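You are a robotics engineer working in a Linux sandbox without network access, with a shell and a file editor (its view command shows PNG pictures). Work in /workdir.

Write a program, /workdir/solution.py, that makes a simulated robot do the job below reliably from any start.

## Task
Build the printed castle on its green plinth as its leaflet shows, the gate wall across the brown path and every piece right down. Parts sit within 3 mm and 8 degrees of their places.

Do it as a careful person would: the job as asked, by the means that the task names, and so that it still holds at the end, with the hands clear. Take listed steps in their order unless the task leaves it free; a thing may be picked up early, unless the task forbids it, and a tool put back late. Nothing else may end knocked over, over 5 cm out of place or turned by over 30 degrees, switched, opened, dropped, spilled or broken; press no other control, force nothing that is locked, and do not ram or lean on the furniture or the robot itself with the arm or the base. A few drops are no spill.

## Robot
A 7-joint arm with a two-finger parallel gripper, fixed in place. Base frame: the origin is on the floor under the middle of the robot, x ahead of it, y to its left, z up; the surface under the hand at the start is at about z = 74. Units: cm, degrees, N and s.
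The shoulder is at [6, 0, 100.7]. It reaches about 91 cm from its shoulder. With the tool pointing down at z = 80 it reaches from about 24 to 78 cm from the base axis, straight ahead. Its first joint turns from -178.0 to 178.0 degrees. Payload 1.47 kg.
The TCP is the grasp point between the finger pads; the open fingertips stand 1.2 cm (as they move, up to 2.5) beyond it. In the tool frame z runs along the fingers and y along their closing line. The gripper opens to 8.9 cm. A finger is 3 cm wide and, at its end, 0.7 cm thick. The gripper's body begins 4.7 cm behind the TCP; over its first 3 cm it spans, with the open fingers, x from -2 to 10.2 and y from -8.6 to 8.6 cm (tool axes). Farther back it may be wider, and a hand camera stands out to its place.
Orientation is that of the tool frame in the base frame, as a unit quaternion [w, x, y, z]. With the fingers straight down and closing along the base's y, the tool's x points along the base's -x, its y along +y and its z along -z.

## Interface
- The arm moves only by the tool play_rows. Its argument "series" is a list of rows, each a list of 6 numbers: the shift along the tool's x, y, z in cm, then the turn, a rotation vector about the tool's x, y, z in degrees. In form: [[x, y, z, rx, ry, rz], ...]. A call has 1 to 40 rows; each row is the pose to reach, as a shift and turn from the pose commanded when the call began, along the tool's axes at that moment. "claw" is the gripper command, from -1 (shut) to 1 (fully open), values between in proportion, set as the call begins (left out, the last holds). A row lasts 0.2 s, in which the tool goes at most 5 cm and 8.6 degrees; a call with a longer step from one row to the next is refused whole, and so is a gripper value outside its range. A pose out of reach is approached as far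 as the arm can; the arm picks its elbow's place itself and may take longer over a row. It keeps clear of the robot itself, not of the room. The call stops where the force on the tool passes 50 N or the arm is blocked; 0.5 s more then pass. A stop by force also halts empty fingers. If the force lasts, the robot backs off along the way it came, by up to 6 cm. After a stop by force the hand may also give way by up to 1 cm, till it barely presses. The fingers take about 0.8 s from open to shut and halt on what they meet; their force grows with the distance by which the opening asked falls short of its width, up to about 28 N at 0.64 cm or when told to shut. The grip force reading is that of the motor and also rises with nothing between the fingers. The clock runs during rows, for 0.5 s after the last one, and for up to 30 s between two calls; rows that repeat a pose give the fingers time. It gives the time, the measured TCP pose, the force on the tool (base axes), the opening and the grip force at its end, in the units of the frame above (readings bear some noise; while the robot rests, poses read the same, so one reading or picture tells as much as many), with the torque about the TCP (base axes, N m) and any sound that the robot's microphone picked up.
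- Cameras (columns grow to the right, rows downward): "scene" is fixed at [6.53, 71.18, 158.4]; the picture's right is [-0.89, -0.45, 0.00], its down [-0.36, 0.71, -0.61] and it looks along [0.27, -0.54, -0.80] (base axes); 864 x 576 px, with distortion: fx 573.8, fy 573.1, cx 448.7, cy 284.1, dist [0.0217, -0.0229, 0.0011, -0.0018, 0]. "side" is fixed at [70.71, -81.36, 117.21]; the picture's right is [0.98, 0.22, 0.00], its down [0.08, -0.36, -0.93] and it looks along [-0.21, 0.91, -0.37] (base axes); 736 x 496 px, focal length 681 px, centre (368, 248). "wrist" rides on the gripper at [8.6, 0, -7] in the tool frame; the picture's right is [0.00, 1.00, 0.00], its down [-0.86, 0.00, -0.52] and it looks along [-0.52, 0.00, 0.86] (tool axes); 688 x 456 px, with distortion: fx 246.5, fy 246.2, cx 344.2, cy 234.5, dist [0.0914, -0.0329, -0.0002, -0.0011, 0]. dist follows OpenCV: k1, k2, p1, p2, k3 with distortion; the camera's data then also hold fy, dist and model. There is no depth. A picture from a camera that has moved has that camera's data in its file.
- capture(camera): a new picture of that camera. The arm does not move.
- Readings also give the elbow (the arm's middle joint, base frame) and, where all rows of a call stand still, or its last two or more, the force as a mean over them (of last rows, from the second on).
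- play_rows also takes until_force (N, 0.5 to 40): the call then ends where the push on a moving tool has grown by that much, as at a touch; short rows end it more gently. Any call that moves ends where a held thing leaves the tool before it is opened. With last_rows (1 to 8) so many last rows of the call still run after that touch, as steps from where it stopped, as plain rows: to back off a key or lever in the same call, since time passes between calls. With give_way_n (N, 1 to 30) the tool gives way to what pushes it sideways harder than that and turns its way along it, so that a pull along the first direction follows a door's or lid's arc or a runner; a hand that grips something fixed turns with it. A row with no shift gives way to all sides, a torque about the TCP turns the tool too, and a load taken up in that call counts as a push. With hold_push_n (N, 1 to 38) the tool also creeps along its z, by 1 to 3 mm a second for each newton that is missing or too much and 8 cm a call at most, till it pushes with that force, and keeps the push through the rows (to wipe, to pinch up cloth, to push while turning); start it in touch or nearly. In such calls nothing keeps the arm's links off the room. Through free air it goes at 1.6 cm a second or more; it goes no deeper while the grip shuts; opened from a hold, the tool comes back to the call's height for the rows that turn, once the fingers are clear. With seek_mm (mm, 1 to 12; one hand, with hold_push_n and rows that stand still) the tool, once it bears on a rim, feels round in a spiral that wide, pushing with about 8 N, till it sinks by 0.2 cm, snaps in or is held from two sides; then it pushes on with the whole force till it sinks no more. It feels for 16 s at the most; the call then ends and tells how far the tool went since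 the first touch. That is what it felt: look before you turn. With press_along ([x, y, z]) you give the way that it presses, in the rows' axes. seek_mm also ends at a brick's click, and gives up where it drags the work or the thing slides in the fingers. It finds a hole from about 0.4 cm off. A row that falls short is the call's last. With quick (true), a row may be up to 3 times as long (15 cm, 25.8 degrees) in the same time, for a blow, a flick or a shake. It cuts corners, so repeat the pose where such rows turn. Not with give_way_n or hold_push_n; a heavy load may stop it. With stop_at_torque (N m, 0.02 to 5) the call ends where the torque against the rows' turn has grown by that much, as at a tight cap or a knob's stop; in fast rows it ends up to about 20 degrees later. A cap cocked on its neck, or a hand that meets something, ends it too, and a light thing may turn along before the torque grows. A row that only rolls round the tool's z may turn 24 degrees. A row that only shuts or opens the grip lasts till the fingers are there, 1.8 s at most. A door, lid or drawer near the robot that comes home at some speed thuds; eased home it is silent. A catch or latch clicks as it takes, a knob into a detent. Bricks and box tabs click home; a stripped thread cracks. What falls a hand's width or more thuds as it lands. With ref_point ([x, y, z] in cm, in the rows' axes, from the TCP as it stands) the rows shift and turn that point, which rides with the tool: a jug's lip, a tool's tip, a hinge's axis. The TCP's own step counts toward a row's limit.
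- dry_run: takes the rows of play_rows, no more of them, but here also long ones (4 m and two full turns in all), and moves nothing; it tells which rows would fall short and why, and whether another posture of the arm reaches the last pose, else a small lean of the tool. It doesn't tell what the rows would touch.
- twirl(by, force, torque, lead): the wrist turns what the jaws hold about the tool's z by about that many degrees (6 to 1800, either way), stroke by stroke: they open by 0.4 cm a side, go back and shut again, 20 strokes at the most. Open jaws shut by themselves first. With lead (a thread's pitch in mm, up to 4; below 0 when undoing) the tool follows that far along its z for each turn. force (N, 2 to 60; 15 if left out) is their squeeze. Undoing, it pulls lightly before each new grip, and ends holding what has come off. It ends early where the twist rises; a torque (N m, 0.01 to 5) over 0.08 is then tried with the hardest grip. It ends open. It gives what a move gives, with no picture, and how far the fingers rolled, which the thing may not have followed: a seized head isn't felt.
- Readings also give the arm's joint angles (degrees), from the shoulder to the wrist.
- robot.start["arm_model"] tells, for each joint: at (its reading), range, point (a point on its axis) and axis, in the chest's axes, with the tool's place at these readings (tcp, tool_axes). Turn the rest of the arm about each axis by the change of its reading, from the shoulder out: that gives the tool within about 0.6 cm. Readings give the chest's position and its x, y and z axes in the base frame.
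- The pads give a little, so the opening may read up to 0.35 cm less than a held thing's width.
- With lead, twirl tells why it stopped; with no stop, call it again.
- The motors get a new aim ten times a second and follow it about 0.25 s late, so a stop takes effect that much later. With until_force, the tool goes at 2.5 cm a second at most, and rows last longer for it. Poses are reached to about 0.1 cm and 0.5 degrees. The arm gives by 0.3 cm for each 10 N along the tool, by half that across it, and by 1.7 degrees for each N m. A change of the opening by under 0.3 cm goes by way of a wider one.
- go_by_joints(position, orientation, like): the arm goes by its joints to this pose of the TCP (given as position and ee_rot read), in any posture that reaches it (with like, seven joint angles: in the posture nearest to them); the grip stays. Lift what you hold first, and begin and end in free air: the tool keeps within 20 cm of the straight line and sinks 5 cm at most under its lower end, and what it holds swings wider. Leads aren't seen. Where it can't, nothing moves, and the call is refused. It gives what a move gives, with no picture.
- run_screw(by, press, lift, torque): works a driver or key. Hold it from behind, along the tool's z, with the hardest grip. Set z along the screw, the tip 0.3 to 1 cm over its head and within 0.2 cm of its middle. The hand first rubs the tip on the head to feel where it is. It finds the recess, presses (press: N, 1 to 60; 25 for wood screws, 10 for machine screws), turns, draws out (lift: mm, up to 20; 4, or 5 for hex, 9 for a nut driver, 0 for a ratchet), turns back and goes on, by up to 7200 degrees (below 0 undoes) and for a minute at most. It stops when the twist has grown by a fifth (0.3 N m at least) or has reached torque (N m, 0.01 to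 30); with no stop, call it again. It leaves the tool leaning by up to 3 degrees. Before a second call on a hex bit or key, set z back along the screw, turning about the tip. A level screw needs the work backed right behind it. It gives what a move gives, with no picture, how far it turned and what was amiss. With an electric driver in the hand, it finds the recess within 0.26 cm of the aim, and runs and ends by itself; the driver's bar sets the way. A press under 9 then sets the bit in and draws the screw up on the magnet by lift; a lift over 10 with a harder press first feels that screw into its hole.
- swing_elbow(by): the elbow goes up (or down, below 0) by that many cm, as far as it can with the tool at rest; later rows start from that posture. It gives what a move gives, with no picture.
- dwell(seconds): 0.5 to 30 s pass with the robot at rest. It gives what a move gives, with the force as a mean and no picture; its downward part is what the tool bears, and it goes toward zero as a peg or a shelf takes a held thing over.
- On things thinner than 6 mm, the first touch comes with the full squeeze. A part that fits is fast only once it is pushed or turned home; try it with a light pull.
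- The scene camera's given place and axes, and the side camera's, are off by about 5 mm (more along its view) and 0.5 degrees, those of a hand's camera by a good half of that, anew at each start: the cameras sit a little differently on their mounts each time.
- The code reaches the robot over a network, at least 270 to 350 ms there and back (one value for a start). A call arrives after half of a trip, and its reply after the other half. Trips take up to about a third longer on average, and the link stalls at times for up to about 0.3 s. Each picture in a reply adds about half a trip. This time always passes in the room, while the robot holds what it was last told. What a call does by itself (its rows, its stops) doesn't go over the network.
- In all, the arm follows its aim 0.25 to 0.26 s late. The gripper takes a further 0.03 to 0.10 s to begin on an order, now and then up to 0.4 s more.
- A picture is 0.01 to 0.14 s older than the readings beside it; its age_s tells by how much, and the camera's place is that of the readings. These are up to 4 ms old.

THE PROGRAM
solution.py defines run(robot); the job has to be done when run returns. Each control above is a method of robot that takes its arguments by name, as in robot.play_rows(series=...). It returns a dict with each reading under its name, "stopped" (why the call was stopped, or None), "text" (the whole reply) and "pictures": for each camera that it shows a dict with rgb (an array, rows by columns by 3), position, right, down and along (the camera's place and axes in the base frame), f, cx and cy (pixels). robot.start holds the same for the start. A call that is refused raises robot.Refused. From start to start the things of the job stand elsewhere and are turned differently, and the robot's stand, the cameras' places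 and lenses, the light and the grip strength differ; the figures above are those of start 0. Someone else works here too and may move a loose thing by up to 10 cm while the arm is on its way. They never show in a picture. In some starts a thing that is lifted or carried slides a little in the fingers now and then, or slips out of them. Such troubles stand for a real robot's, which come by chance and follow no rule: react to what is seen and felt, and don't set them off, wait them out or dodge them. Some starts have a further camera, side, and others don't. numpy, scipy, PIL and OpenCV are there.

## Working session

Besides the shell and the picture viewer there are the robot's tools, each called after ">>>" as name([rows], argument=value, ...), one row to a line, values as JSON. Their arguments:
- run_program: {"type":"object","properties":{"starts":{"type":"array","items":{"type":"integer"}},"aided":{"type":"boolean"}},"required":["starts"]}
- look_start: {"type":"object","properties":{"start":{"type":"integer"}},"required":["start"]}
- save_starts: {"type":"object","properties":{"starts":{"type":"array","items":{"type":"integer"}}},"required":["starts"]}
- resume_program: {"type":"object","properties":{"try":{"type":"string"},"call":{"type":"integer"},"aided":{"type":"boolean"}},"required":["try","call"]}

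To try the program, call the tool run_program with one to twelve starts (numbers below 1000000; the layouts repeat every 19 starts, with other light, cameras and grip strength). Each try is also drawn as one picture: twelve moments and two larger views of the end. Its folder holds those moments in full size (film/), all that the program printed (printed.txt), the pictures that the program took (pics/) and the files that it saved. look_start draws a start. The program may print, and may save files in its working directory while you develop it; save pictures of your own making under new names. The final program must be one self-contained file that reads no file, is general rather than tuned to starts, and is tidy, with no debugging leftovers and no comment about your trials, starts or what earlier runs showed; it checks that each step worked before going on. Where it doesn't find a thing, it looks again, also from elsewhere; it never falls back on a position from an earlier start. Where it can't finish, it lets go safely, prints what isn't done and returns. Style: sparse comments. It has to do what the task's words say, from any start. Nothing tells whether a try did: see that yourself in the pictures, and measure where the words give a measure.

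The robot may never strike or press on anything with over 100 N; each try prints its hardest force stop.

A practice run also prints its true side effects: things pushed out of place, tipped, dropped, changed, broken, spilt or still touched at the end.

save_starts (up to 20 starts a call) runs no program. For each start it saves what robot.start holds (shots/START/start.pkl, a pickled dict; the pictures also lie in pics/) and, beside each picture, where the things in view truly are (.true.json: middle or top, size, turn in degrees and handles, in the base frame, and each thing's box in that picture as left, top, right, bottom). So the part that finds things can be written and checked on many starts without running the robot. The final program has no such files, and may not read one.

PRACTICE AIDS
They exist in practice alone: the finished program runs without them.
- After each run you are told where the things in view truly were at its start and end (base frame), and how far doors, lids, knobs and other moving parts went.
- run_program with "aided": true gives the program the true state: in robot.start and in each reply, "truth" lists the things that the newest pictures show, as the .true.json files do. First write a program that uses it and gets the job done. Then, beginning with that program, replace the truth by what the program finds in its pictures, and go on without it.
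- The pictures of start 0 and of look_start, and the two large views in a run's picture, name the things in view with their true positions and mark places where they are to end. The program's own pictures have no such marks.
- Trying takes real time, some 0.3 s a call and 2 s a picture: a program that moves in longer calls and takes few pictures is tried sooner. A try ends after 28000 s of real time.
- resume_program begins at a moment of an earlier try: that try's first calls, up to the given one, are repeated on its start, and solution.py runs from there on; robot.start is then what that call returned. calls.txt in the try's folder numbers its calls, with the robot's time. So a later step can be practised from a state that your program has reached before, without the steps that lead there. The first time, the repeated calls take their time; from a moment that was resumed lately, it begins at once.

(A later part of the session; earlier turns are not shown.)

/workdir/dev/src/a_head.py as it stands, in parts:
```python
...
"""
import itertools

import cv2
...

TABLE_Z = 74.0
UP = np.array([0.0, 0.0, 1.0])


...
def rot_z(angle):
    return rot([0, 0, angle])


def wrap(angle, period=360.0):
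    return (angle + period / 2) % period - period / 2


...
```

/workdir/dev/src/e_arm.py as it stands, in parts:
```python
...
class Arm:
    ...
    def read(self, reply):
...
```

```bash
cd /workdir && cat dev/geo.py dev/dims.py dev/e3.py dev/view.py
```

```text
import numpy as np, cv2, pickle, time, json
from scipy.spatial.transform import Rotation as Rot
np.set_printoptions(suppress=True,linewidth=200)
def rotvec(w): return cv2.Rodrigues(np.asarray(w,float))[0]
def Rz(a): return rotvec([0,0,np.radians(a)])

def circle(r, n=32):
    a = np.arange(n) * 2 * np.pi / n
    return np.c_[r * np.cos(a), r * np.sin(a)]
def rect(a, b=None, x=0, y=0):
    b = a if b is None else b
    return np.array([[a, -b], [a, b], [-a, b], [-a, -b]]) + [x, y]
def four(q):
    return np.vstack([q @ Rz(90 * k)[:2, :2].T for k in range(4)])
def arc(r, a0, a1, n):
    a = np.linspace(a0, a1, n)
    return np.c_[r * np.cos(a), r * np.sin(a)]

class Shape:
    def __init__(s, lofts):
        E=[];T=[]
        for li,loft in enumerate(lofts):
            rings=[np.c_[p,np.full(len(p),z)] if p.shape[1]==2 else p for p,z in loft]
            N=[]
            for a,b in zip(rings,rings[1:]):
                a2,b2=np.roll(a,-1,0),np.roll(b,-1,0)
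                n=np.cross(b2-a,b-a2); N.append(n/np.linalg.norm(n,axis=1)[:,None])
                T+= [np.stack([a,a2,b2],1),np.stack([a,b2,b],1)]
                E.append(np.stack([a,b,np.roll(N[-1],1,0),N[-1]],1))
            up=rings[-1].mean(0)-rings[0].mean(0); up=np.tile(up/np.linalg.norm(up),(len(rings[0]),1))
            for r,n1,n2 in zip(rings,[-up]+N,N+[up]):
                E.append(np.stack([r,np.roll(r,-1,0),n1,n2],1))
            for r in (rings[0],rings[-1]):
                T.append(np.stack([r,np.roll(r,-1,0),np.tile(r.mean(0),(len(r),1))],1))
        s.E=np.vstack(E); s.T=np.vstack(T)
        s.sharp=(s.E[:,2]*s.E[:,3]).sum(1)<.85
    def hits(s,o,P,gap=.06):
        a=s.T[:,0]-o; b=s.T[:,1]-o; c=s.T[:,2]-o
        D=P-o
        n=[np.cross(a,b),np.cross(b,c),np.cross(c,a)]
        vol=(n[0]*c).sum(1); sg=np.sign(vol)[:,None]
        u,v,w=[D@(m*sg).T for m in n]
        L=np.linalg.norm(D,axis=1)[:,None]
        return ((u>=0)&(v>=0)&(w>=0)&((u+v+w)*(1-gap/L)>np.abs(vol))).any(1)

def peg(prof,r,z,h,c): return [(prof(r),z),(prof(r),z+h-c),(prof(r-c),z+h)]
def plinth(a=10.6,cr=2.0,h=1.7,s=7.4,p=.9,pc=1.1,ph=.9,c=.15,pw=1.5,p0=2.5):
    o=four(arc(cr,0,np.pi/2,7)+a-cr)
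    L=[[(o,0),(o,h)],peg(rect,pc,h,ph,c)]
    for x in (-s,s):
        for y in (-s,s): L.append(peg(lambda r:rect(r,r,x,y),p,h,ph,c))
    return L
def tower(r=2.2,g=.38,gb=1.5,h=6.9,p=1.,ph=.9,c=.15):
    a=np.arcsin(g/r)
    o=four(np.vstack([[[gb,-g],[gb,g]],arc(r,a,np.pi/2-a,7)]))
    return [[(o,0),(o,h)],peg(circle,p,h,ph,c)]
def wall(a=5.3,t=.7,h=4.4,tl=5.85,tw=.3,th=4.4,mh=5.2,mw=.55,ms=2.1):
    L=[[(rect(a,t),0),(rect(a,t),h)]]
    for k in (-1,1): L.append([(rect((tl-a)/2,tw,k*(tl+a)/2),z) for z in (0,th)])
    for k in range(-2,3): L.append([(rect(mw,t,k*ms),z) for z in (h,mh)])
    return L
def batt(r=2.7,h=1.4,p=.7,ph=.9,c=.15,mr=2.45,mt=.2,mw=.5,mh=2.1,r0=2.7,h0=.6):
    L=[[(circle(r0),0),(circle(r),h0),(circle(r),h)],peg(circle,p,h,ph,c)]
    for k in range(8): L.append([(rect(mt,mw,mr)@Rz(45*k)[:2,:2].T,z) for z in (h,mh)])
    return L
def turret(r=1.8,h=2.0,top=6.,rt=.05): return [[(circle(r),0),(circle(r),h),(circle(rt),top)]]
def keep(a=2.6,h=6.5,p=1.,ph=.9,c=.15): return [[(rect(a),0),(rect(a),h)],peg(rect,p,h,ph,c)]
def storey(a=2.2,h=3.6,p=.9,ph=.9,c=.15): return [[(rect(a),0),(rect(a),h)],peg(rect,p,h,ph,c)]
def roof(a=2.6,h=.9,b=.6,h2=3.6,p=.3,ph=1.,c=.12): return [[(rect(a),0),(rect(a),h),(rect(b),h2)],peg(circle,p,h2,ph,c)]
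def flag(r=.7,h=1.3,h2=1.7,p=.2,top=4.6,z0=3.2,z1=4.5,l=2.,zt=3.9,t=.07):
    tri=lambda y:np.array([[p,y,z0],[p,y,z1],[l,y,zt]])
    return [[(circle(r),0),(circle(r),h),(circle(p),h2),(circle(p),top)],[(tri(-t),0),(tri(t),0)]]

class View:
    def __init__(s,c):
        s.R0=np.c_[c['right'],c['down'],c['along']]; u,_,vt=np.linalg.svd(s.R0); s.R0=u@vt
        s.t0=np.array(c['position'],float); s.R=s.R0; s.t=s.t0
        s.f=np.array([c['f'],c.get('fy',c['f'])]); s.c=np.array([c['cx'],c['cy']]); s.k=np.array(c.get('dist',[0]*5),float)
        s.rgb=c['rgb']; im=s.rgb.astype(np.float32)
        r,g,b=im[...,0],im[...,1],im[...,2]
        s.F=np.dstack([(r+g+b)/3,1.5*(r-g),1.0*((r+g)/2-b)])
        s.free=np.ones(r.shape,bool)
    def mount(s,m):
        s.R=s.R0@rotvec(m[3:6]); s.t=s.t0+s.R0@m[:3]
    def proj(s,P):
        q=(P-s.t)@s.R; z=np.maximum(q[:,2],.1); x=q[:,0]/z; y=q[:,1]/z
        r2=np.minimum(x*x+y*y,3.2); k1,k2,p1,p2,k3=s.k
        g=1+r2*(k1+r2*(k2+r2*k3))
        return np.c_[x*g+2*p1*x*y+p2*(r2+2*x*x),y*g+p1*(r2+2*y*y)+2*p2*x*y]*s.f+s.c
    def ray(s,uv):
        K=np.array([[s.f[0],0,s.c[0]],[0,s.f[1],s.c[1]],[0,0,1]])
        x=cv2.undistortPointsIter(np.array(uv,float).reshape(-1,1,2),K,s.k,None,None,(3,50,1e-6))[:,0]
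        return np.c_[x,np.ones(len(x))]@s.R.T
    def onz(s,uv,z):
        d=s.ray(uv); return s.t+d*((z-s.t[2])/d[:,2:])

def samples(sh,R,t,v,others=(),step=3.):
    o=R.T@(v.t-t); E=sh.E
    f1=((o-E[:,0])*E[:,2]).sum(1)>0; f2=((o-E[:,0])*E[:,3]).sum(1)>0
    idx=np.nonzero((f1!=f2)|(f1&f2&sh.sharp))[0]
    a=v.proj(E[idx,0]@R.T+t); b=v.proj(E[idx,1]@R.T+t)
    ln=np.linalg.norm(a-b,axis=1); n=np.clip(np.round(ln/step),ln>.8,60).astype(int)
    e=np.repeat(idx,n); u=np.concatenate([(np.arange(k)+.5)/k for k in n if k]+[np.zeros(0)])
    P=E[e,0]+(E[e,1]-E[e,0])*u[:,None]; W=P@R.T+t
    uv=v.proj(W); H,Wd=v.free.shape
    ok=(uv[:,0]>4)&(uv[:,0]<Wd-5)&(uv[:,1]>4)&(uv[:,1]<H-5)&((W-v.t)@v.R[:,2]>3)
    ok[ok]=v.free[uv[ok,1].astype(int),uv[ok,0].astype(int)]
    ok[ok]=~sh.hits(o,P[ok])
    for s2,R2,t2 in others:
        if ok.any(): ok[ok]=~s2.hits(R2.T@(v.t-t2),(W[ok]-t2)@R2)
    e,u,W,uv=e[ok],u[ok],W[ok],uv[ok]
    d=v.proj(W+.01*(E[e,1]-E[e,0])@R.T)-uv; d/=np.linalg.norm(d,axis=1)[:,None]+1e-12
    return e,u,uv,np.c_[d[:,1],-d[:,0]]
def search(v,uv,n,rng):
    s=np.arange(-rng-1.5,rng+1.51,.5); tg=np.c_[-n[:,1],n[:,0]]
    prof=0
    for k in (-1,0,1):
        q=(uv[:,None]+s[None,:,None]*n[:,None]+k*tg[:,None]).astype(np.float32)
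        prof=prof+cv2.remap(v.F,q[...,0],q[...,1],cv2.INTER_CUBIC,borderMode=cv2.BORDER_REPLICATE)/3
    g=np.linalg.norm(prof[:,2:]-prof[:,:-2],axis=2)/(prof[:,:,0].mean(1)[:,None]+30); s=s[1:-1]
    pk=(g[:,1:-1]>=g[:,2:])&(g[:,1:-1]>g[:,:-2])
    sc=pk*np.minimum(g[:,1:-1],.12)*np.exp(-.5*(s[1:-1]/(.6*rng))**2)
    i=sc.argmax(1)+1; r=np.arange(len(i))
    a,b,c=g[r,i-1],g[r,i],g[r,i+1]
    off=s[i]+.25*(a-c)/np.minimum(a-2*b+c,-1e-6)
    w=np.clip((b-.015)/.05,0,1)*(sc.max(1)>0)
    return np.clip(off,-rng-1,rng+1),w
exec(open('/workdir/dev/geo.py').read())
import inspect,sys
def defaults(f): return {k:p.default for k,p in inspect.signature(f).parameters.items()}
FN=dict(plinth=plinth,tower=tower,wall=wall,batt=batt,turret=turret,keep=keep,storey=storey,roof=roof,flag=flag)
def fingers(v):
    m=np.zeros(v.free.shape,np.uint8)
    for s in (1,-1):
        P=np.array([[222,283],[243,283],[260,330],[236,400],[225,456],[60,456],[100,400],[165,370]]); 
        if s<0: P[:,0]=686-P[:,0]
        cv2.fillPoly(m,[P],1)
    v.free=cv2.dilate(m,np.ones((9,9),np.uint8))==0
def bundle(views,objs,D,m,zt,free,rngs,percam=None,skip=(),mfree=True):
    for rng in rngs:
        for i,v in enumerate(views):
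            v.mount(m+(percam[i] if percam is not None else 0))
        SH={k:Shape(FN[k](**D[k])) for k in set(o[0] for o in objs)}
        pose=lambda o:(Rz(o[3]),np.array([o[1],o[2],zt[0]]))
        keys=[('m',i) for i in range(6)]+[('z',0)]+[('o',j,i) for j in range(len(objs)) for i in (1,2,3)]+[('d',k,n) for k in SH for n in free.get(k,[])]
        if percam is not None: keys+=[('c',j,i) for j in range(len(views)) for i in range(6)]
        ix={k:i for i,k in enumerate(keys)}
        dS={(k,n):Shape(FN[k](**{**D[k],n:D[k][n]+1e-3})) for k in SH for n in free.get(k,[])}
        H=np.zeros((len(keys),)*2); g=np.zeros(len(keys)); res=[]
        for vi,v in enumerate(views):
            for j,o in enumerate(objs):
                R,t=pose(o); dist=np.linalg.norm(t-v.t)
                if dist>36 or (vi,j) in skip: continue
                oth=[(SH[p[0]],*pose(p)) for p in objs if p is not o and np.hypot(p[1]-o[1],p[2]-o[2])<22]
                e,u,uv,n=samples(SH[o[0]],R,t,v,oth)
                if len(e)<10: continue
                off,w=search(v,uv,n,rng)
                w=w*np.clip(1-(off/(rng*.9))**2,0,1)**2
                pts=lambda sh:sh.E[e,0]+(sh.E[e,1]-sh.E[e,0])*u[:,None]
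                P=pts(SH[o[0]]); W=P@R.T+t
                G=np.stack([((v.proj(W+1e-4*a)-uv)*n).sum(1)/1e-4 for a in np.eye(3)],1)
                J=np.zeros((len(e),len(keys)))
                Jc=np.c_[-G@v.R0,-np.cross(W-v.t,G)@v.R]
                J[:,:6]=Jc
                if percam is not None: J[:,ix[('c',vi,0)]:ix[('c',vi,0)]+6]=Jc
                J[:,6]=G[:,2]; J[:,ix[('o',j,1)]]=G[:,0]; J[:,ix[('o',j,2)]]=G[:,1]; J[:,ix[('o',j,3)]]=np.cross(W-t,G)[:,2]*np.pi/180
                for nme in free.get(o[0],[]): J[:,ix[('d',o[0],nme)]]=((pts(dS[o[0],nme])-P)@R.T*G).sum(1)/1e-3
                H+=J.T@(J*w[:,None]); g+=J.T@(w*off); res.append((vi,j,off,w))
        for k,i in ix.items():
            if k[0]=='z' or (k[0]=='m' and not mfree): H[i,i]+=1e14
            if k[0]=='c': sg=.04 if k[2]<3 else .001; H[i,i]+=1/sg**2; g[i]-=percam[k[1]][k[2]]/sg**2
            H[i,i]+=.01 if k[0]=='o' and k[2]==3 else 5
        x=np.linalg.solve(H,g)
        for k,i in ix.items():
            if k[0]=='m': m[k[1]]+=x[i]
            elif k[0]=='z': zt[0]+=x[i]
            elif k[0]=='o': objs[k[1]][k[2]]+=x[i]
            elif k[0]=='c': percam[k[1]][k[2]]+=x[i]
            else: D[k[1]][k[2]]+=x[i]
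        o_=np.concatenate([r[2] for r in res]); w_=np.concatenate([r[3] for r in res])
        print(rng,'rms',np.sqrt((w_*o_**2).sum()/w_.sum()).round(3),'inl',w_.mean().round(2),m[:3].round(3),np.degrees(m[3:]).round(2),np.round(zt,3))
    return res
def draw(v,objs,D,zt,sc=3):
    im=cv2.resize(v.rgb[...,::-1],None,fx=sc,fy=sc,interpolation=cv2.INTER_CUBIC)
    SH={k:Shape(FN[k](**D[k])) for k in set(o[0] for o in objs)}
    for o in objs:
        e,u,uv,n=samples(SH[o[0]],Rz(o[3]),np.array([o[1],o[2],zt[0]]),v,step=2)
        for p in uv: cv2.circle(im,tuple(np.round(((p+.5)*sc-.5)*16).astype(int)),12,(255,0,255),-1,cv2.LINE_AA,4)
    return im
FULL_OPENING = 8.87
def run(robot):
    arm = Arm(robot)
    k = arm.kin
    log = []
    def cap(tag):
        o = robot.capture(camera='wrist')
        log.append(dict(tag=tag, pic=o['pictures']['wrist'], state={a: b for a, b in arm.reply.items() if a != 'pictures'}))
    def sweep(az):
        return Pose(tool_axes(az, 22), k.shoulder * [1, 1, 0] + along(az, 47) + UP * 105)
    arm.move(arm.pose.at_height(108))
    az0 = k.azimuth(arm.pose.t)
    ok = arm.jump(Pose(tool_axes(az0), k.shoulder * [1, 1, 0] + along(az0, 42) + UP * 108))
    print('jump', ok)
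    azs = np.arange(-50, 101, 21.)
    if az0 > 25: azs = azs[::-1]
    for az in azs:
        a0 = k.azimuth(arm.pose.t)
        n = int(abs(az - a0) / 10) + 1
        print(az, arm.move(*[sweep(a) for a in np.linspace(a0, az, n + 1)[1:]]))
        cap('sweep')
    pl = [t for t in robot.start['truth'] if 'plinth' in t['name']][0]
    c = np.array(pl['centre']); az = k.azimuth(c)
    arm.move(sweep(az))
    for rel, pitch, dist in ((-135, 0, 22), (-45, -8, 24), (0, 14, 23), (45, -10, 21), (135, 12, 22)):
        R = tool_axes(az + rel, pitch)
        p = c - (R @ [-0.517, 0, 0.856]) * dist - R @ [8.6, 0, -7]
        y0 = tool_angles(arm.pose.R)[0]; r0 = wrap(y0 - az)
        mid = Pose(tool_axes(az + (r0 + rel) / 2, pitch), (arm.pose.t + p) / 2)
        print(p, arm.move(mid, Pose(R, p))); cap('plinth')
    trace('pickle', 'log', log)
import cv2, sys, numpy as np
# usage: view.py out cols scale file[:x0,y0,x1,y1] ...
out, cols, sc = sys.argv[1], int(sys.argv[2]), float(sys.argv[3])
ims=[]
for a in sys.argv[4:]:
    f,*c=a.split(':'); im=cv2.imread(f)
    if c:
        x0,y0,x1,y1=map(int,c[0].split(',')); im=im[y0:y1,x0:x1]
    ims.append(cv2.resize(im,None,fx=sc,fy=sc,interpolation=cv2.INTER_CUBIC if sc>=1 else cv2.INTER_AREA))
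H=max(i.shape[0] for i in ims); W=max(i.shape[1] for i in ims)
ims=[cv2.copyMakeBorder(i,0,H-i.shape[0],0,W-i.shape[1],cv2.BORDER_CONSTANT) for i in ims]
while len(ims)%cols: ims.append(np.zeros_like(ims[0]))
cv2.imwrite(out,np.vstack([np.hstack(ims[i:i+cols]) for i in range(0,len(ims),cols)]))
```

```bash
cd /workdir && ls start0/pics shots/0 shots/0/pics runs/006_start1 runs/006_start1/pics | head -80; cat shots/0/pics/000_scene.true.json | head -c 3500; echo; python3 -c "
import pickle
s=pickle.load(open('shots/0/start.pkl','rb'))
for k,v in s.items():
    if k!='pictures': print(k, v if k!='text' else '')
for k,v in s['pictures'].items(): print(k,{a:b for a,b in v.items() if a!='rgb'})
"
```

```text
runs/006_start1:
calls.txt
film
film.png
log.pkl
pics
printed.txt
solution.py
trace.txt

runs/006_start1/pics:
000_scene.json
000_scene.png
000_side.json
000_side.png
000_wrist.json
000_wrist.png
005_wrist.json
005_wrist.png
007_wrist.json
007_wrist.png
010_wrist.json
010_wrist.png
012_wrist.json
012_wrist.png
015_wrist.json
015_wrist.png
017_wrist.json
017_wrist.png
020_wrist.json
020_wrist.png
022_wrist.json
022_wrist.png
027_wrist.json
027_wrist.png
029_wrist.json
029_wrist.png
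032_wrist.json
032_wrist.png
034_wrist.json
034_wrist.png
037_wrist.json
037_wrist.png

shots/0:
pics
start.pkl

shots/0/pics:
000_scene.json
000_scene.png
000_scene.true.json
000_side.json
000_side.png
000_side.true.json
000_wrist.json
000_wrist.png
000_wrist.true.json

start0/pics:
000_scene.json
000_scene.png
000_side.json
000_side.png
000_wrist.json
000_wrist.png
{"time_s": 0.0, "things": [{"name": "castle plinth", "centre": [52.7, 18.7, 75.3], "size": [21.2, 21.2, 2.6], "yaw": -45.0, "tilt": 0, "foot_top_z": [74.0, 76.6], "box": [290, 216, 421, 327]}, {"name": "round tower", "centre": [57.8, 33.9, 77.9], "size": [4.3, 4.3, 7.8], "yaw": -142.0, "tilt": 0, "foot_top_z": [74.0, 81.8], "box": [261, 287, 296, 331]}, {"name": "tower battlement", "centre": [31.3, 44.1, 75.2], "size": [5.4, 5.4, 2.3], "yaw": -144.0, "tilt": 0, "foot_top_z": [74.0, 76.3], "box": [365, 411, 402, 448]}, {"name": "pointed turret", "centre": [33.2, 22.5, 77.0], "size": [3.6, 3.6, 6.0], "yaw": 98.0, "tilt": 0, "foot_top_z": [74.0, 80.0], "box": [426, 304, 447, 333]}, {"name": "round tower", "centre": [36.4, 10.1, 77.9], "size": [4.3, 4.3, 7.8], "yaw": -122.0, "tilt": 0, "foot_top_z": [74.0, 81.8], "box": [440, 236, 464, 278]}, {"name": "tower battlement", "centre": [27.2, 30.8, 75.2], "size": [5.4, 5.4, 2.3], "yaw": 112.0, "tilt": 0, "foot_top_z": [74.0, 76.3], "box": [430, 354, 463, 388]}, {"name": "pointed turret", "centre": [15.8, 31.5, 77.0], "size": [3.6, 3.6, 6.0], "yaw": 42.0, "tilt": 0, "foot_top_z": [74.0, 80.0], "box": [497, 389, 521, 417]}, {"name": "round tower", "centre": [39.7, 48.3, 77.9], "size": [4.3, 4.3, 7.8], "yaw": -69.0, "tilt": 0, "foot_top_z": [74.0, 81.8], "box": [300, 400, 338, 446]}, {"name": "tower battlement", "centre": [36.0, 34.4, 75.2], "size": [5.4, 5.4, 2.3], "yaw":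 120.0, "tilt": 0, "foot_top_z": [74.0, 76.3], "box": [372, 351, 406, 384]}, {"name": "pointed turret", "centre": [19.4, 47.3, 77.0], "size": [3.6, 3.6, 6.0], "yaw": -81.0, "tilt": 0, "foot_top_z": [74.0, 80.0], "box": [430, 468, 455, 498]}, {"name": "round tower", "centre": [48.6, 41.0, 77.9], "size": [4.3, 4.3, 7.8], "yaw": -91.0, "tilt": 0, "foot_top_z": [74.0, 81.8], "box": [280, 339, 317, 384]}, {"name": "tower battlement", "centre": [32.8, 56.2, 75.2], "size": [5.4, 5.4, 2.3], "yaw": -174.0, "tilt": 0, "foot_top_z": [74.0, 76.3], "box": [311, 476, 351, 519]}, {"name": "pointed turret", "centre": [8.7, 37.2, 77.0], "size": [3.6, 3.6, 6.0], "yaw": -121.0, "tilt": 0, "foot_top_z": [74.0, 80.0], "box": [525, 439, 550, 469]}, {"name": "plain wall", "centre": [64.4, -8.7, 76.6], "size": [11.7, 1.4, 5.2], "yaw": 127.0, "tilt": 0, "foot_top_z": [74.0, 79.2], "box": [368, 134, 382, 183]}, {"name": "plain wall", "centre": [68.6, -2.7, 76.6], "size": [11.7, 1.4, 5.2], "yaw": 124.0, "tilt": 0, "foot_top_z": [74.0, 79.2], "box": [338, 144, 349, 195]}, {"name": "plain wall", "centre": [74.9, 12.0, 76.6], "size": [11.7, 1.4, 5.2], "yaw": 79.0, "tilt": 0, "foot_top_z": [74.0, 79.2], "box": [251, 179, 301, 227]}]}
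stopped None
text 
time 0.0
position [52.65, -8.78, 102.1]
ee_rot [0.0, 0.0, 1.0, 0.0]
contact_force [-0.8, -0.5, 0.5]
torque [0.01, 0.03, -0.01]
opening 8.87
gripper_force 0.0
joint angles [-114.5, -48.5, 75.3, 105.2, 46.4, 90.5, 134.5]
elbow [19.26, 17.07, 120.99]
chest position [-0.01, -0.0, 100.72]
chest axes [[1.0, 0.0, 0.0], [0.0, 1.0, 0.0], [0.0, 0.0, 1.0]]
arm_model {'at': [-114.49, -48.47, 75.33, 105.17, 46.41, 90.54, 134.52], 'range': [[-175.0, 175.0], [-116.0, 118.0], [-175.0, 175.0], [-3.0, 181.0], [-175.0, 175.0], [-95.0, 178.0], [-175.0, 175.0]], 'point': [[6.0, 0.0, 0.0], [6.0, 0.0, 0.0], [15.09, 19.96, 19.43], [19.35, 17.05, 20.42], [47.33, -3.38, 26.09], [47.33, -3.38, 26.09], [52.67, -8.8, 16.39]], 'axis': [[0.0, 0.0, 1.0], [0.91, -0.4145, 0.0], [0.3103, 0.6813, 0.663], [0.4964, 0.4787, -0.7242], [0.7013, -0.7128, 0.0096], [0.7128, 0.7014, 0.0001], [0.0001, 0.0, -1.0]], 'slides': [False, False, False, False, False, False, False], 'tcp': [52.67, -8.8, 1.41], 'tool_axes': [[-1.0, -0.0002, -0.0001], [-0.0002, 1.0, 0.0], [0.0001, 0.0, -1.0]]}
scene {'position': array([  6.53,  71.18, 158.4 ]), 'right': array([-0.8937, -0.4486,  0.    ]), 'down': array([-0.3569,  0.7109, -0.6061]), 'along': array([ 0.2719, -0.5416, -0.7954]), 'f': 573.8, 'cx': 448.7, 'cy': 284.1, 'fy': 573.1, 'dist': array([ 0.0217, -0.0229,  0.0011, -0.0018,  0.    ]), 'model': 'radial', 'age_s': 0.077}
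wrist {'position': array([ 44.02,  -8.85, 109.09]), 'right': array([ 2.e-04,  1.e+00, -2.e-04]), 'down': array([ 0.8558, -0.    ,  0.5171]), 'along': array([ 5.171e-01, -3.000e-04, -8.558e-01]), 'f': 246.5, 'cx': 344.2, 'cy': 234.5, 'fy': 246.2, 'dist': array([ 0.0914, -0.0329, -0.0002, -0.0011,  0.    ]), 'model': 'radial', 'age_s': 0.023}
side {'position': array([ 70.71, -81.36, 117.21]), 'right': array([0.9751, 0.2218, 0.    ]), 'down': array([ 0.0823, -0.3617, -0.9286]), 'along': array([-0.206 ,  0.9055, -0.371 ]), 'f': 681.4, 'cx': 368.0, 'cy': 248.0, 'age_s': 0.099}
```

View /workdir/start0/pics/000_scene.png

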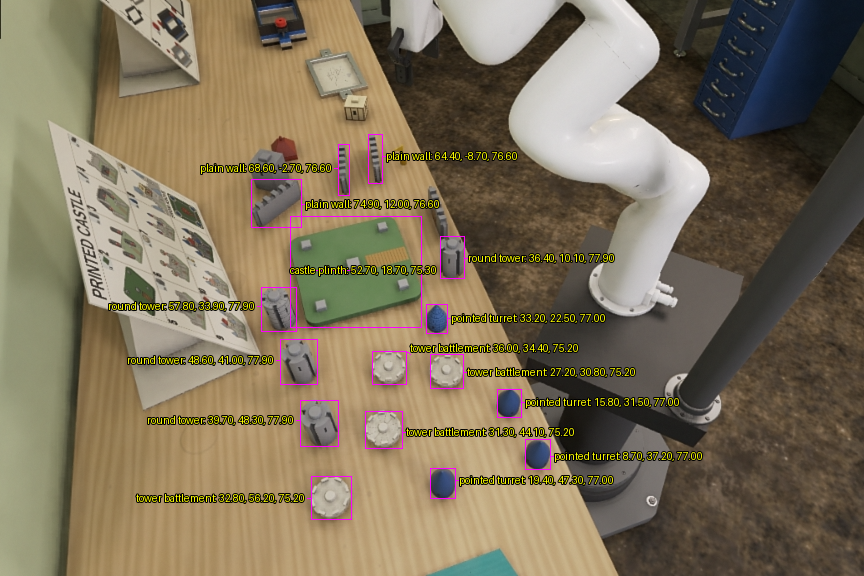

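View /workdir/start0/pics/000_wrist.png

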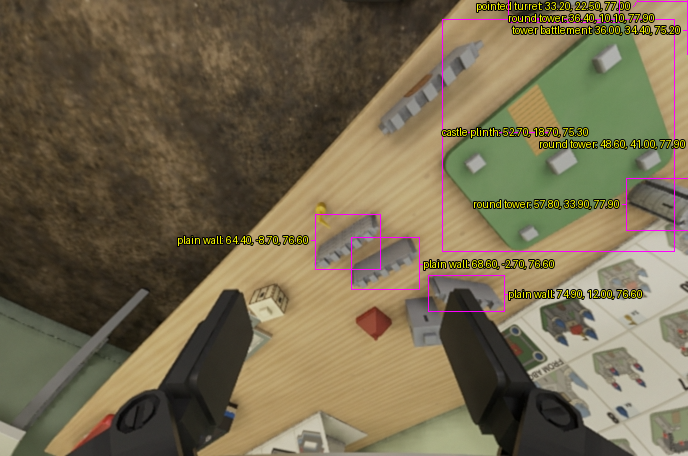

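```bash
cd /workdir && python3 dev/view.py v/m1.png 3 0.7 $(for i in 1 2 3 4 5 6 7 8 9; do echo shots/$i/pics/000_scene.png; done) && python3 dev/view.py v/m2.png 3 0.7 $(for i in 10 11 12 13 14 15 16 17 18; do echo shots/$i/pics/000_scene.png; done)
```

```text
(no output)
```

View /workdir/v/m1.png

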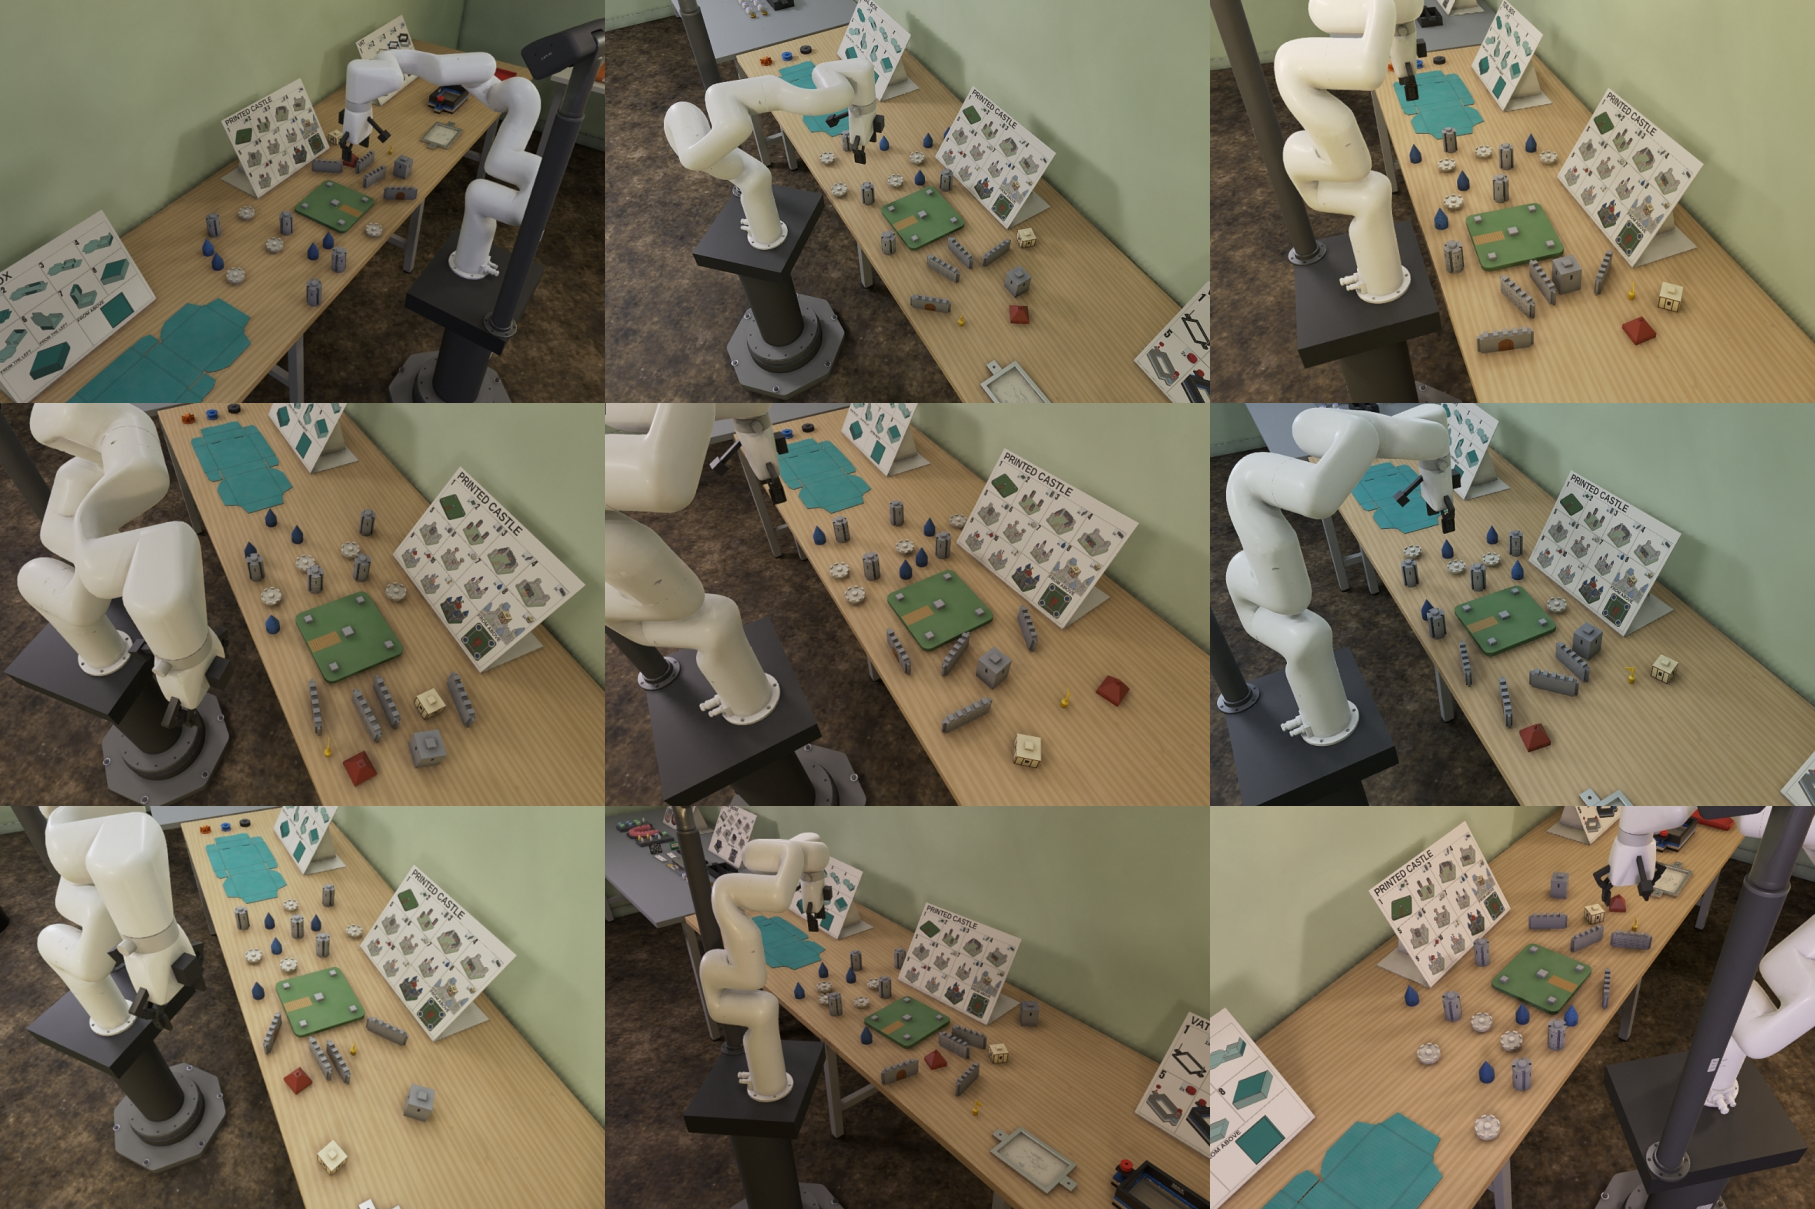

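View /workdir/v/m2.png

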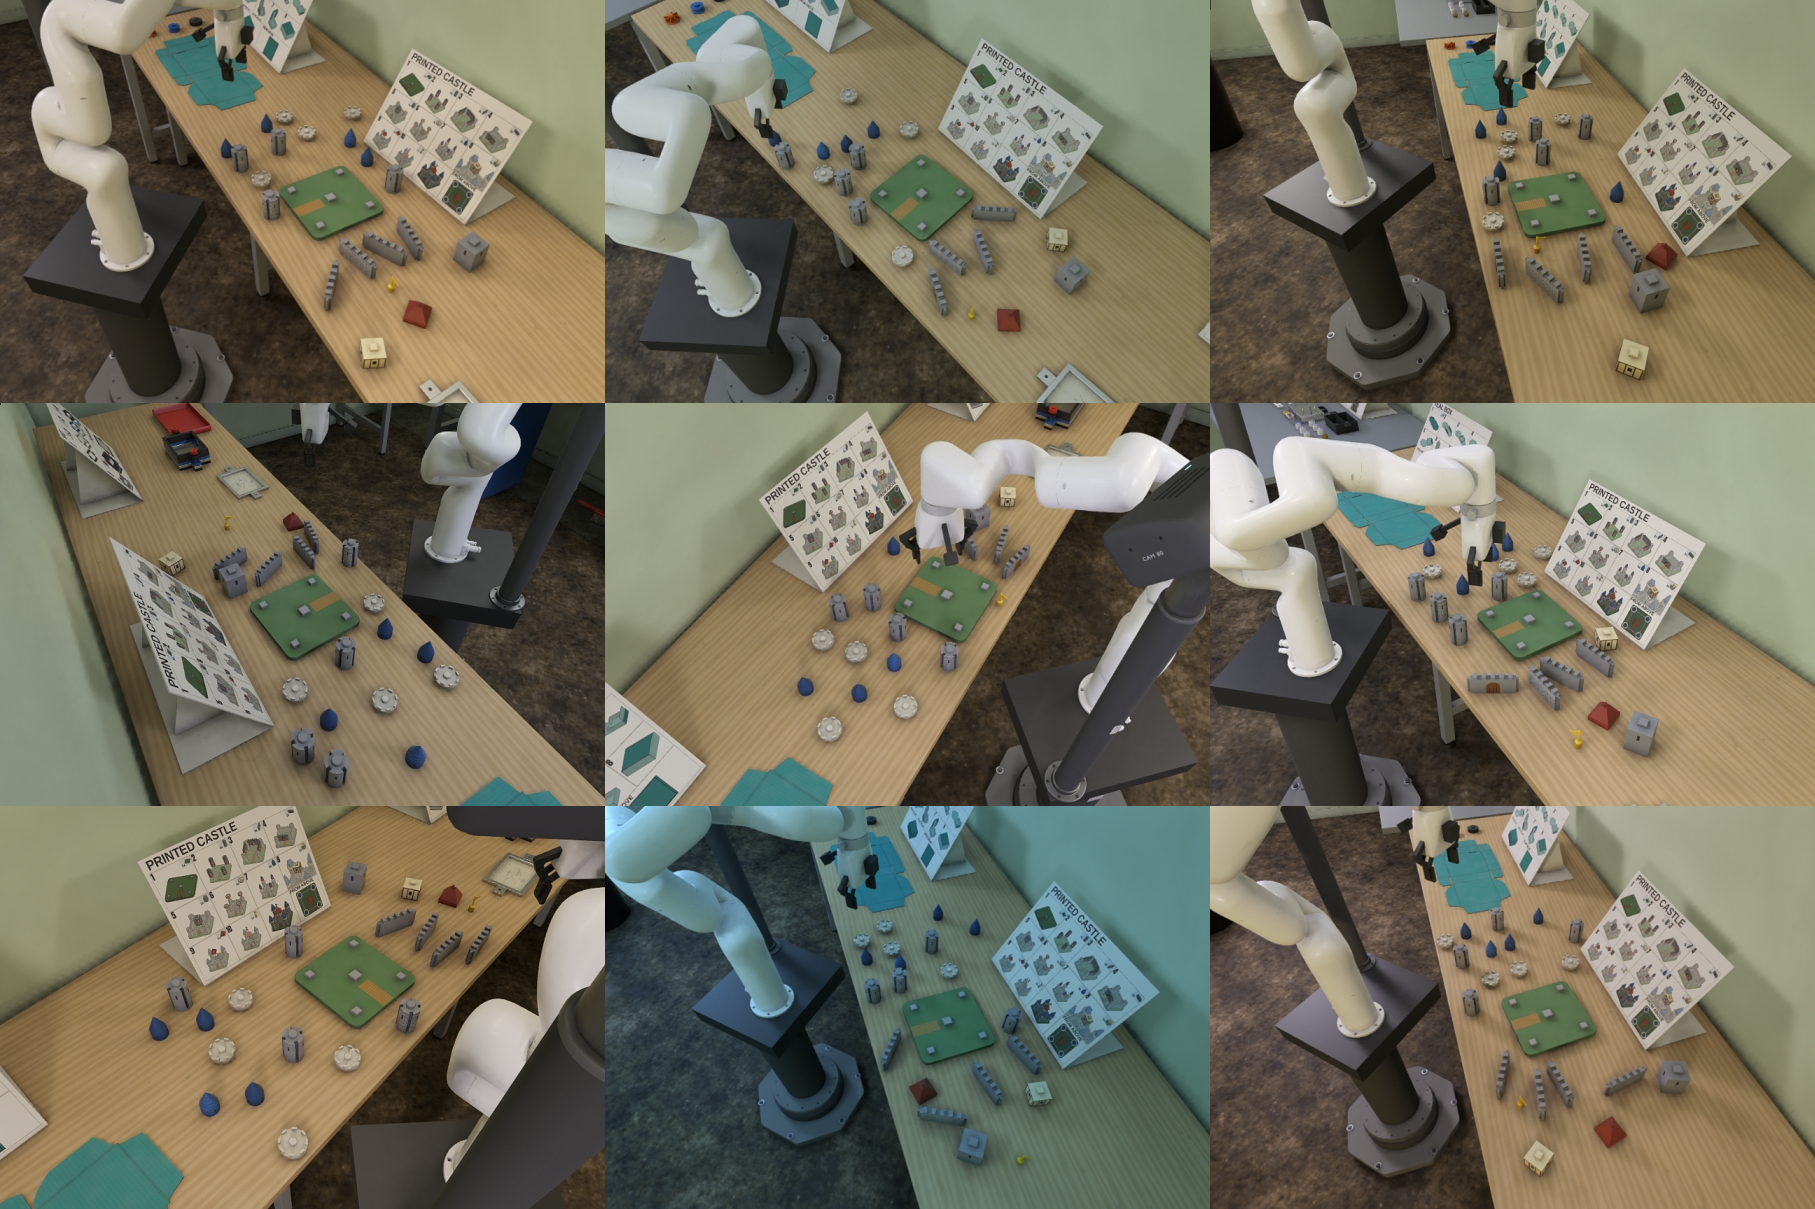

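```bash
cd /workdir && cat > dev/src/b_parts.py <<'EOF'
# ---------------------------------------------------------------- shapes

def circle(r, n=24):
    return arc(r, 0, 360 - 360 / n, n)


def arc(r, first, last, n):
    a = np.radians(np.linspace(first, last, n))
    return r * np.c_[np.cos(a), np.sin(a)]


def rect(a, b=None, x=0.0, y=0.0):
    b = a if b is None else b
    return np.array([[a, -b], [a, b], [-a, b], [-a, -b]]) + [x, y]


def turned(outline, angle):
    return outline @ rot_z(angle)[:2, :2].T


def fourfold(quarter):
    return np.vstack([turned(quarter, 90 * k) for k in range(4)])


def loft(*levels):
    return [np.c_[outline, np.full(len(outline), z)] for outline, z in levels]


def prism(outline, bottom, top):
    return loft((outline, bottom), (outline, top))


def peg(profile, r, z, height=0.8, at=(0, 0)):
    return loft((profile(r) + at, z), (profile(r) + at, z + height - 0.15),
                (profile(r - 0.15) + at, z + height))


class Shape:
    """A solid made of lofts, each a stack of outlines."""

    def __init__(self, lofts):
        edges, faces = [], []
        for rings in lofts:
            normals = []
            for a, b in zip(rings, rings[1:]):
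                a2, b2 = np.roll(a, -1, 0), np.roll(b, -1, 0)
                normals.append(unit(np.cross(b2 - a, b - a2)))
                faces += [np.stack([a, a2, b2], 1), np.stack([a, b2, b], 1)]
                edges.append(np.stack([a, b, np.roll(normals[-1], 1, 0), normals[-1]], 1))
            axis = np.tile(unit(rings[-1].mean(0) - rings[0].mean(0)), (len(rings[0]), 1))
            for ring, below, above in zip(rings, [-axis] + normals, normals + [axis]):
                edges.append(np.stack([ring, np.roll(ring, -1, 0), below, above], 1))
            for ring in (rings[0], rings[-1]):
                middle = np.tile(ring.mean(0), (len(ring), 1))
                faces.append(np.stack([ring, np.roll(ring, -1, 0), middle], 1))
        self.edges, self.faces = np.vstack(edges), np.vstack(faces)
        self.sharp = (self.edges[:, 2] * self.edges[:, 3]).sum(1) < 0.85
        self.corners = np.vstack([ring for rings in lofts for ring in rings])
        self.splits = np.cumsum([sum(map(len, rings)) for rings in lofts])[:-1]
        self.middle = (self.corners.min(0) + self.corners.max(0)) / 2
        self.radius = np.linalg.norm(self.corners - self.middle, axis=1).max()
        self.height = self.corners[:, 2].max()

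    @functools.cached_property
    def skin(self):
        """Points all over the surface."""
        spacing = max(0.5, self.radius / 20)
        points = []
        for face in self.faces:
            n = int(np.linalg.norm(face - np.roll(face, 1, 0), axis=1).max() / spacing) + 1
            shares = [(i, j, n - i - j) for i in range(n + 1) for j in range(n + 1 - i)]
            points.append(np.array(shares) @ face / n)
        points = np.vstack([self.corners] + points)
        return points[np.unique(np.round(points / spacing), axis=0, return_index=True)[1]]

    def hides(self, eye, points):
        rays = points - eye
        length = np.linalg.norm(rays, axis=1)
        near = np.linalg.norm(np.cross(self.middle - eye, rays), axis=1) < self.radius * length
        if near.any():
            a, b, c = np.moveaxis(self.faces - eye, 1, 0)
            sides = np.cross(a, b), np.cross(b, c), np.cross(c, a)
            volume = (sides[0] * c).sum(1)
            u, v, w = (rays[near] @ (side.T * np.sign(volume)) for side in sides)
            before = (u + v + w) * (1 - 0.06 / length[near, None]) > np.abs(volume)
            near[near] = ((u >= 0) & (v >= 0) & (w >= 0) & before).any(1)
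        return near


@dataclass
class Kind:
    name: str
    colours: tuple
    period: float           # the turn after which it looks the same
    shape: Shape
    width: float = 0.0      # between the fingers
    tips: float = 0.0       # height of the fingertips over its foot
    grip_period: float = 0  # the turn between two ways to grip it; 0 if it is round
    depth: float = 0.8      # how far it goes onto its seat


CORNERS = [(7.5, 7.5), (-7.5, 7.5), (-7.5, -7.5), (7.5, -7.5)]
TOWER_OUTLINE = fourfold(np.vstack([[[1.55, -0.34], [1.55, 0.34]], arc(2.2, 8.9, 81.1, 6)]))
WALL_SHAPE = Shape(
    [prism(rect(5.24, 0.7), 0, 4.4)]
    + [prism(rect(0.31, 0.28, x), 0, 4.4) for x in (-5.55, 5.55)]
    + [prism(rect(0.5, 0.7, x), 4.4, 5.2) for x in (-4, -2, 0, 2, 4)])

PLINTH = Kind("plinth", ("green",), 90, Shape(
    [prism(fourfold(arc(2, 0, 90, 7) + 8.6), 0, 1.6), peg(rect, 1.2, 1.6, 1.0)]
    + [peg(rect, 0.9, 1.6, 1.0, at) for at in CORNERS]))
TOWER = Kind("tower", ("grey",), 90, Shape(
    [prism(TOWER_OUTLINE, 0, 7), peg(circle, 1.0, 7)]), 4.4, 3.2, 0, 1.0)
WALL = Kind("wall", ("grey", "brown"), 180, WALL_SHAPE, 1.4, 2.0, 180, 7.0)
KEEP = Kind("keep", ("grey",), 90, Shape(
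    [prism(rect(2.6), 0, 6.6), peg(rect, 1.0, 6.6)]), 5.2, 3.5, 90, 1.0)
BATTLEMENT = Kind("battlement", ("white",), 45, Shape(
    [loft((circle(2.2), 0), (circle(2.7), 0.65), (circle(2.7), 1.5)), peg(circle, 0.8, 1.5)]
    + [prism(turned(rect(0.19, 0.49, 2.46), 45 * k), 1.5, 2.2) for k in range(8)]), 5.4, 0.35)
TURRET = Kind("turret", ("blue",), 90, Shape(
    [loft((circle(1.8), 0), (circle(1.8), 2.4), (circle(0.12), 6))]), 3.6, 0.95)
STOREY = Kind("storey", ("cream",), 90, Shape(
    [prism(rect(2.3), 0, 3.7), peg(rect, 0.8, 3.7)]), 4.6, 0.8, 90)
ROOF = Kind("roof", ("red",), 90, Shape(
    [loft((rect(2.6), 0), (rect(2.6), 1.1), (rect(0.8), 4)), peg(circle, 0.35, 4, 0.85)]),
    5.2, 0.2, 90, 0.85)
FLAG = Kind("flag", ("yellow",), 360, Shape(
    [prism(circle(0.75), 0, 1.6), prism(circle(0.2, 12), 1.6, 4.9),
     [np.array([[0.2, y, 3.35], [0.2, y, 4.65], [2.2, y, 4.0]]) for y in (-0.07, 0.07)]]),
    1.5, 0.3, 180, 0.85)
LEAFLET = Kind("leaflet", ("white", "grey", "cream"), 360, Shape(
    [[np.array([[21, 0, 0], [-21, 0, 0], [-21, 13.9, 26.2], [21, 13.9, 26.2]]) + [0, y, 0]
      for y in (0, 0.1)]]))


@dataclass(eq=False)
class Part:
    kind: Kind
    pose: Pose
    door: float = 0.0  # evidence that a wall is the gate wall

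    @property
    def middle(self):
        return self.pose(self.kind.shape.middle)

    @property
    def skin(self):
        return self.pose(self.kind.shape.skin)


def finger_reach(opening):
    """How far the fingertips stand beyond the TCP."""
    return np.sqrt(5.5 ** 2 - (opening / 2 - 0.89) ** 2) - 3.0


def hand_boxes(opening, inner=None):
    """The hand as boxes (low and high corner, tool frame); inner extends the fingers inwards."""
    y, z = opening / 2, finger_reach(opening)
    y0, z0 = (y, z) if inner is None else (inner / 2, finger_reach(inner))
    finger = np.array([[[-1.5, y0, z - 1.25], [1.5, y + 0.7, z0]],
                       [[-1.5, y0, z - 4.0], [1.5, y + 1.35, z0 - 1.25]],
                       [[-1.6, y + 0.2, z - 5.4], [1.6, y + 2.0, z - 3.9]],
                       [[-1.6, y, z - 7.0], [1.6, y + 3.3, z - 4.9]],
                       [[-1.9, y, z - 10.0], [1.9, min(y + 5, 8.6), z - 6.3]]])
    body = [[[-2.2, -5.2, -8], [2.2, 5.2, -4.7]], [[-3.8, -5.2, -16], [3.8, 5.2, -7]],
            [[-6.2, -3, -12], [-3, 3, -8]], [[7.2, -1.6, -10], [10.8, 1.6, -6.3]],
            [[3, -1.6, -14], [9.5, 1.6, -9]], [[-5, -5, -30], [5, 5, -16]]]
    return np.concatenate([finger, np.sort(finger * [1, -1, 1], axis=1), body])


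def fingers(opening, tool):
    """What the hand camera sees of the hand, a little enlarged."""
    lofts = []
    for low, high in hand_boxes(opening)[:11] + [[-0.1] * 3, [0.1] * 3]:
        lofts.append(prism(rect(*(high - low)[:2] / 2, *(high + low)[:2] / 2), low[2], high[2]))
    return Part(Kind("hand", (), 360, Shape(lofts)), tool)


EOF
python3 - <<'EOF'
import re
p='/workdir/dev/src/a_head.py'
s=open(p).read()
s=s.replace("import itertools\n","import functools\nimport itertools\nfrom dataclasses import dataclass\n")
s=s.replace("TABLE_Z = 74.0\n","TABLE_Z = 74.0\nFULL_OPENING = 8.87\n")
s=s.replace("def wrap(","def unit(v):\n    return v / (np.linalg.norm(v, axis=-1, keepdims=True) + 1e-12)\n\n\ndef wrap(")
open(p,'w').write(s)
EOF
python3 dev/view.py v/m1.png 5 0.5 $(for i in 0 1 2 3 4 5 6 7 8 9 10 11 12 13 14 15 16 17 18; do echo shots/$i/pics/000_wrist.png; done)
```

```text
(no output)
```

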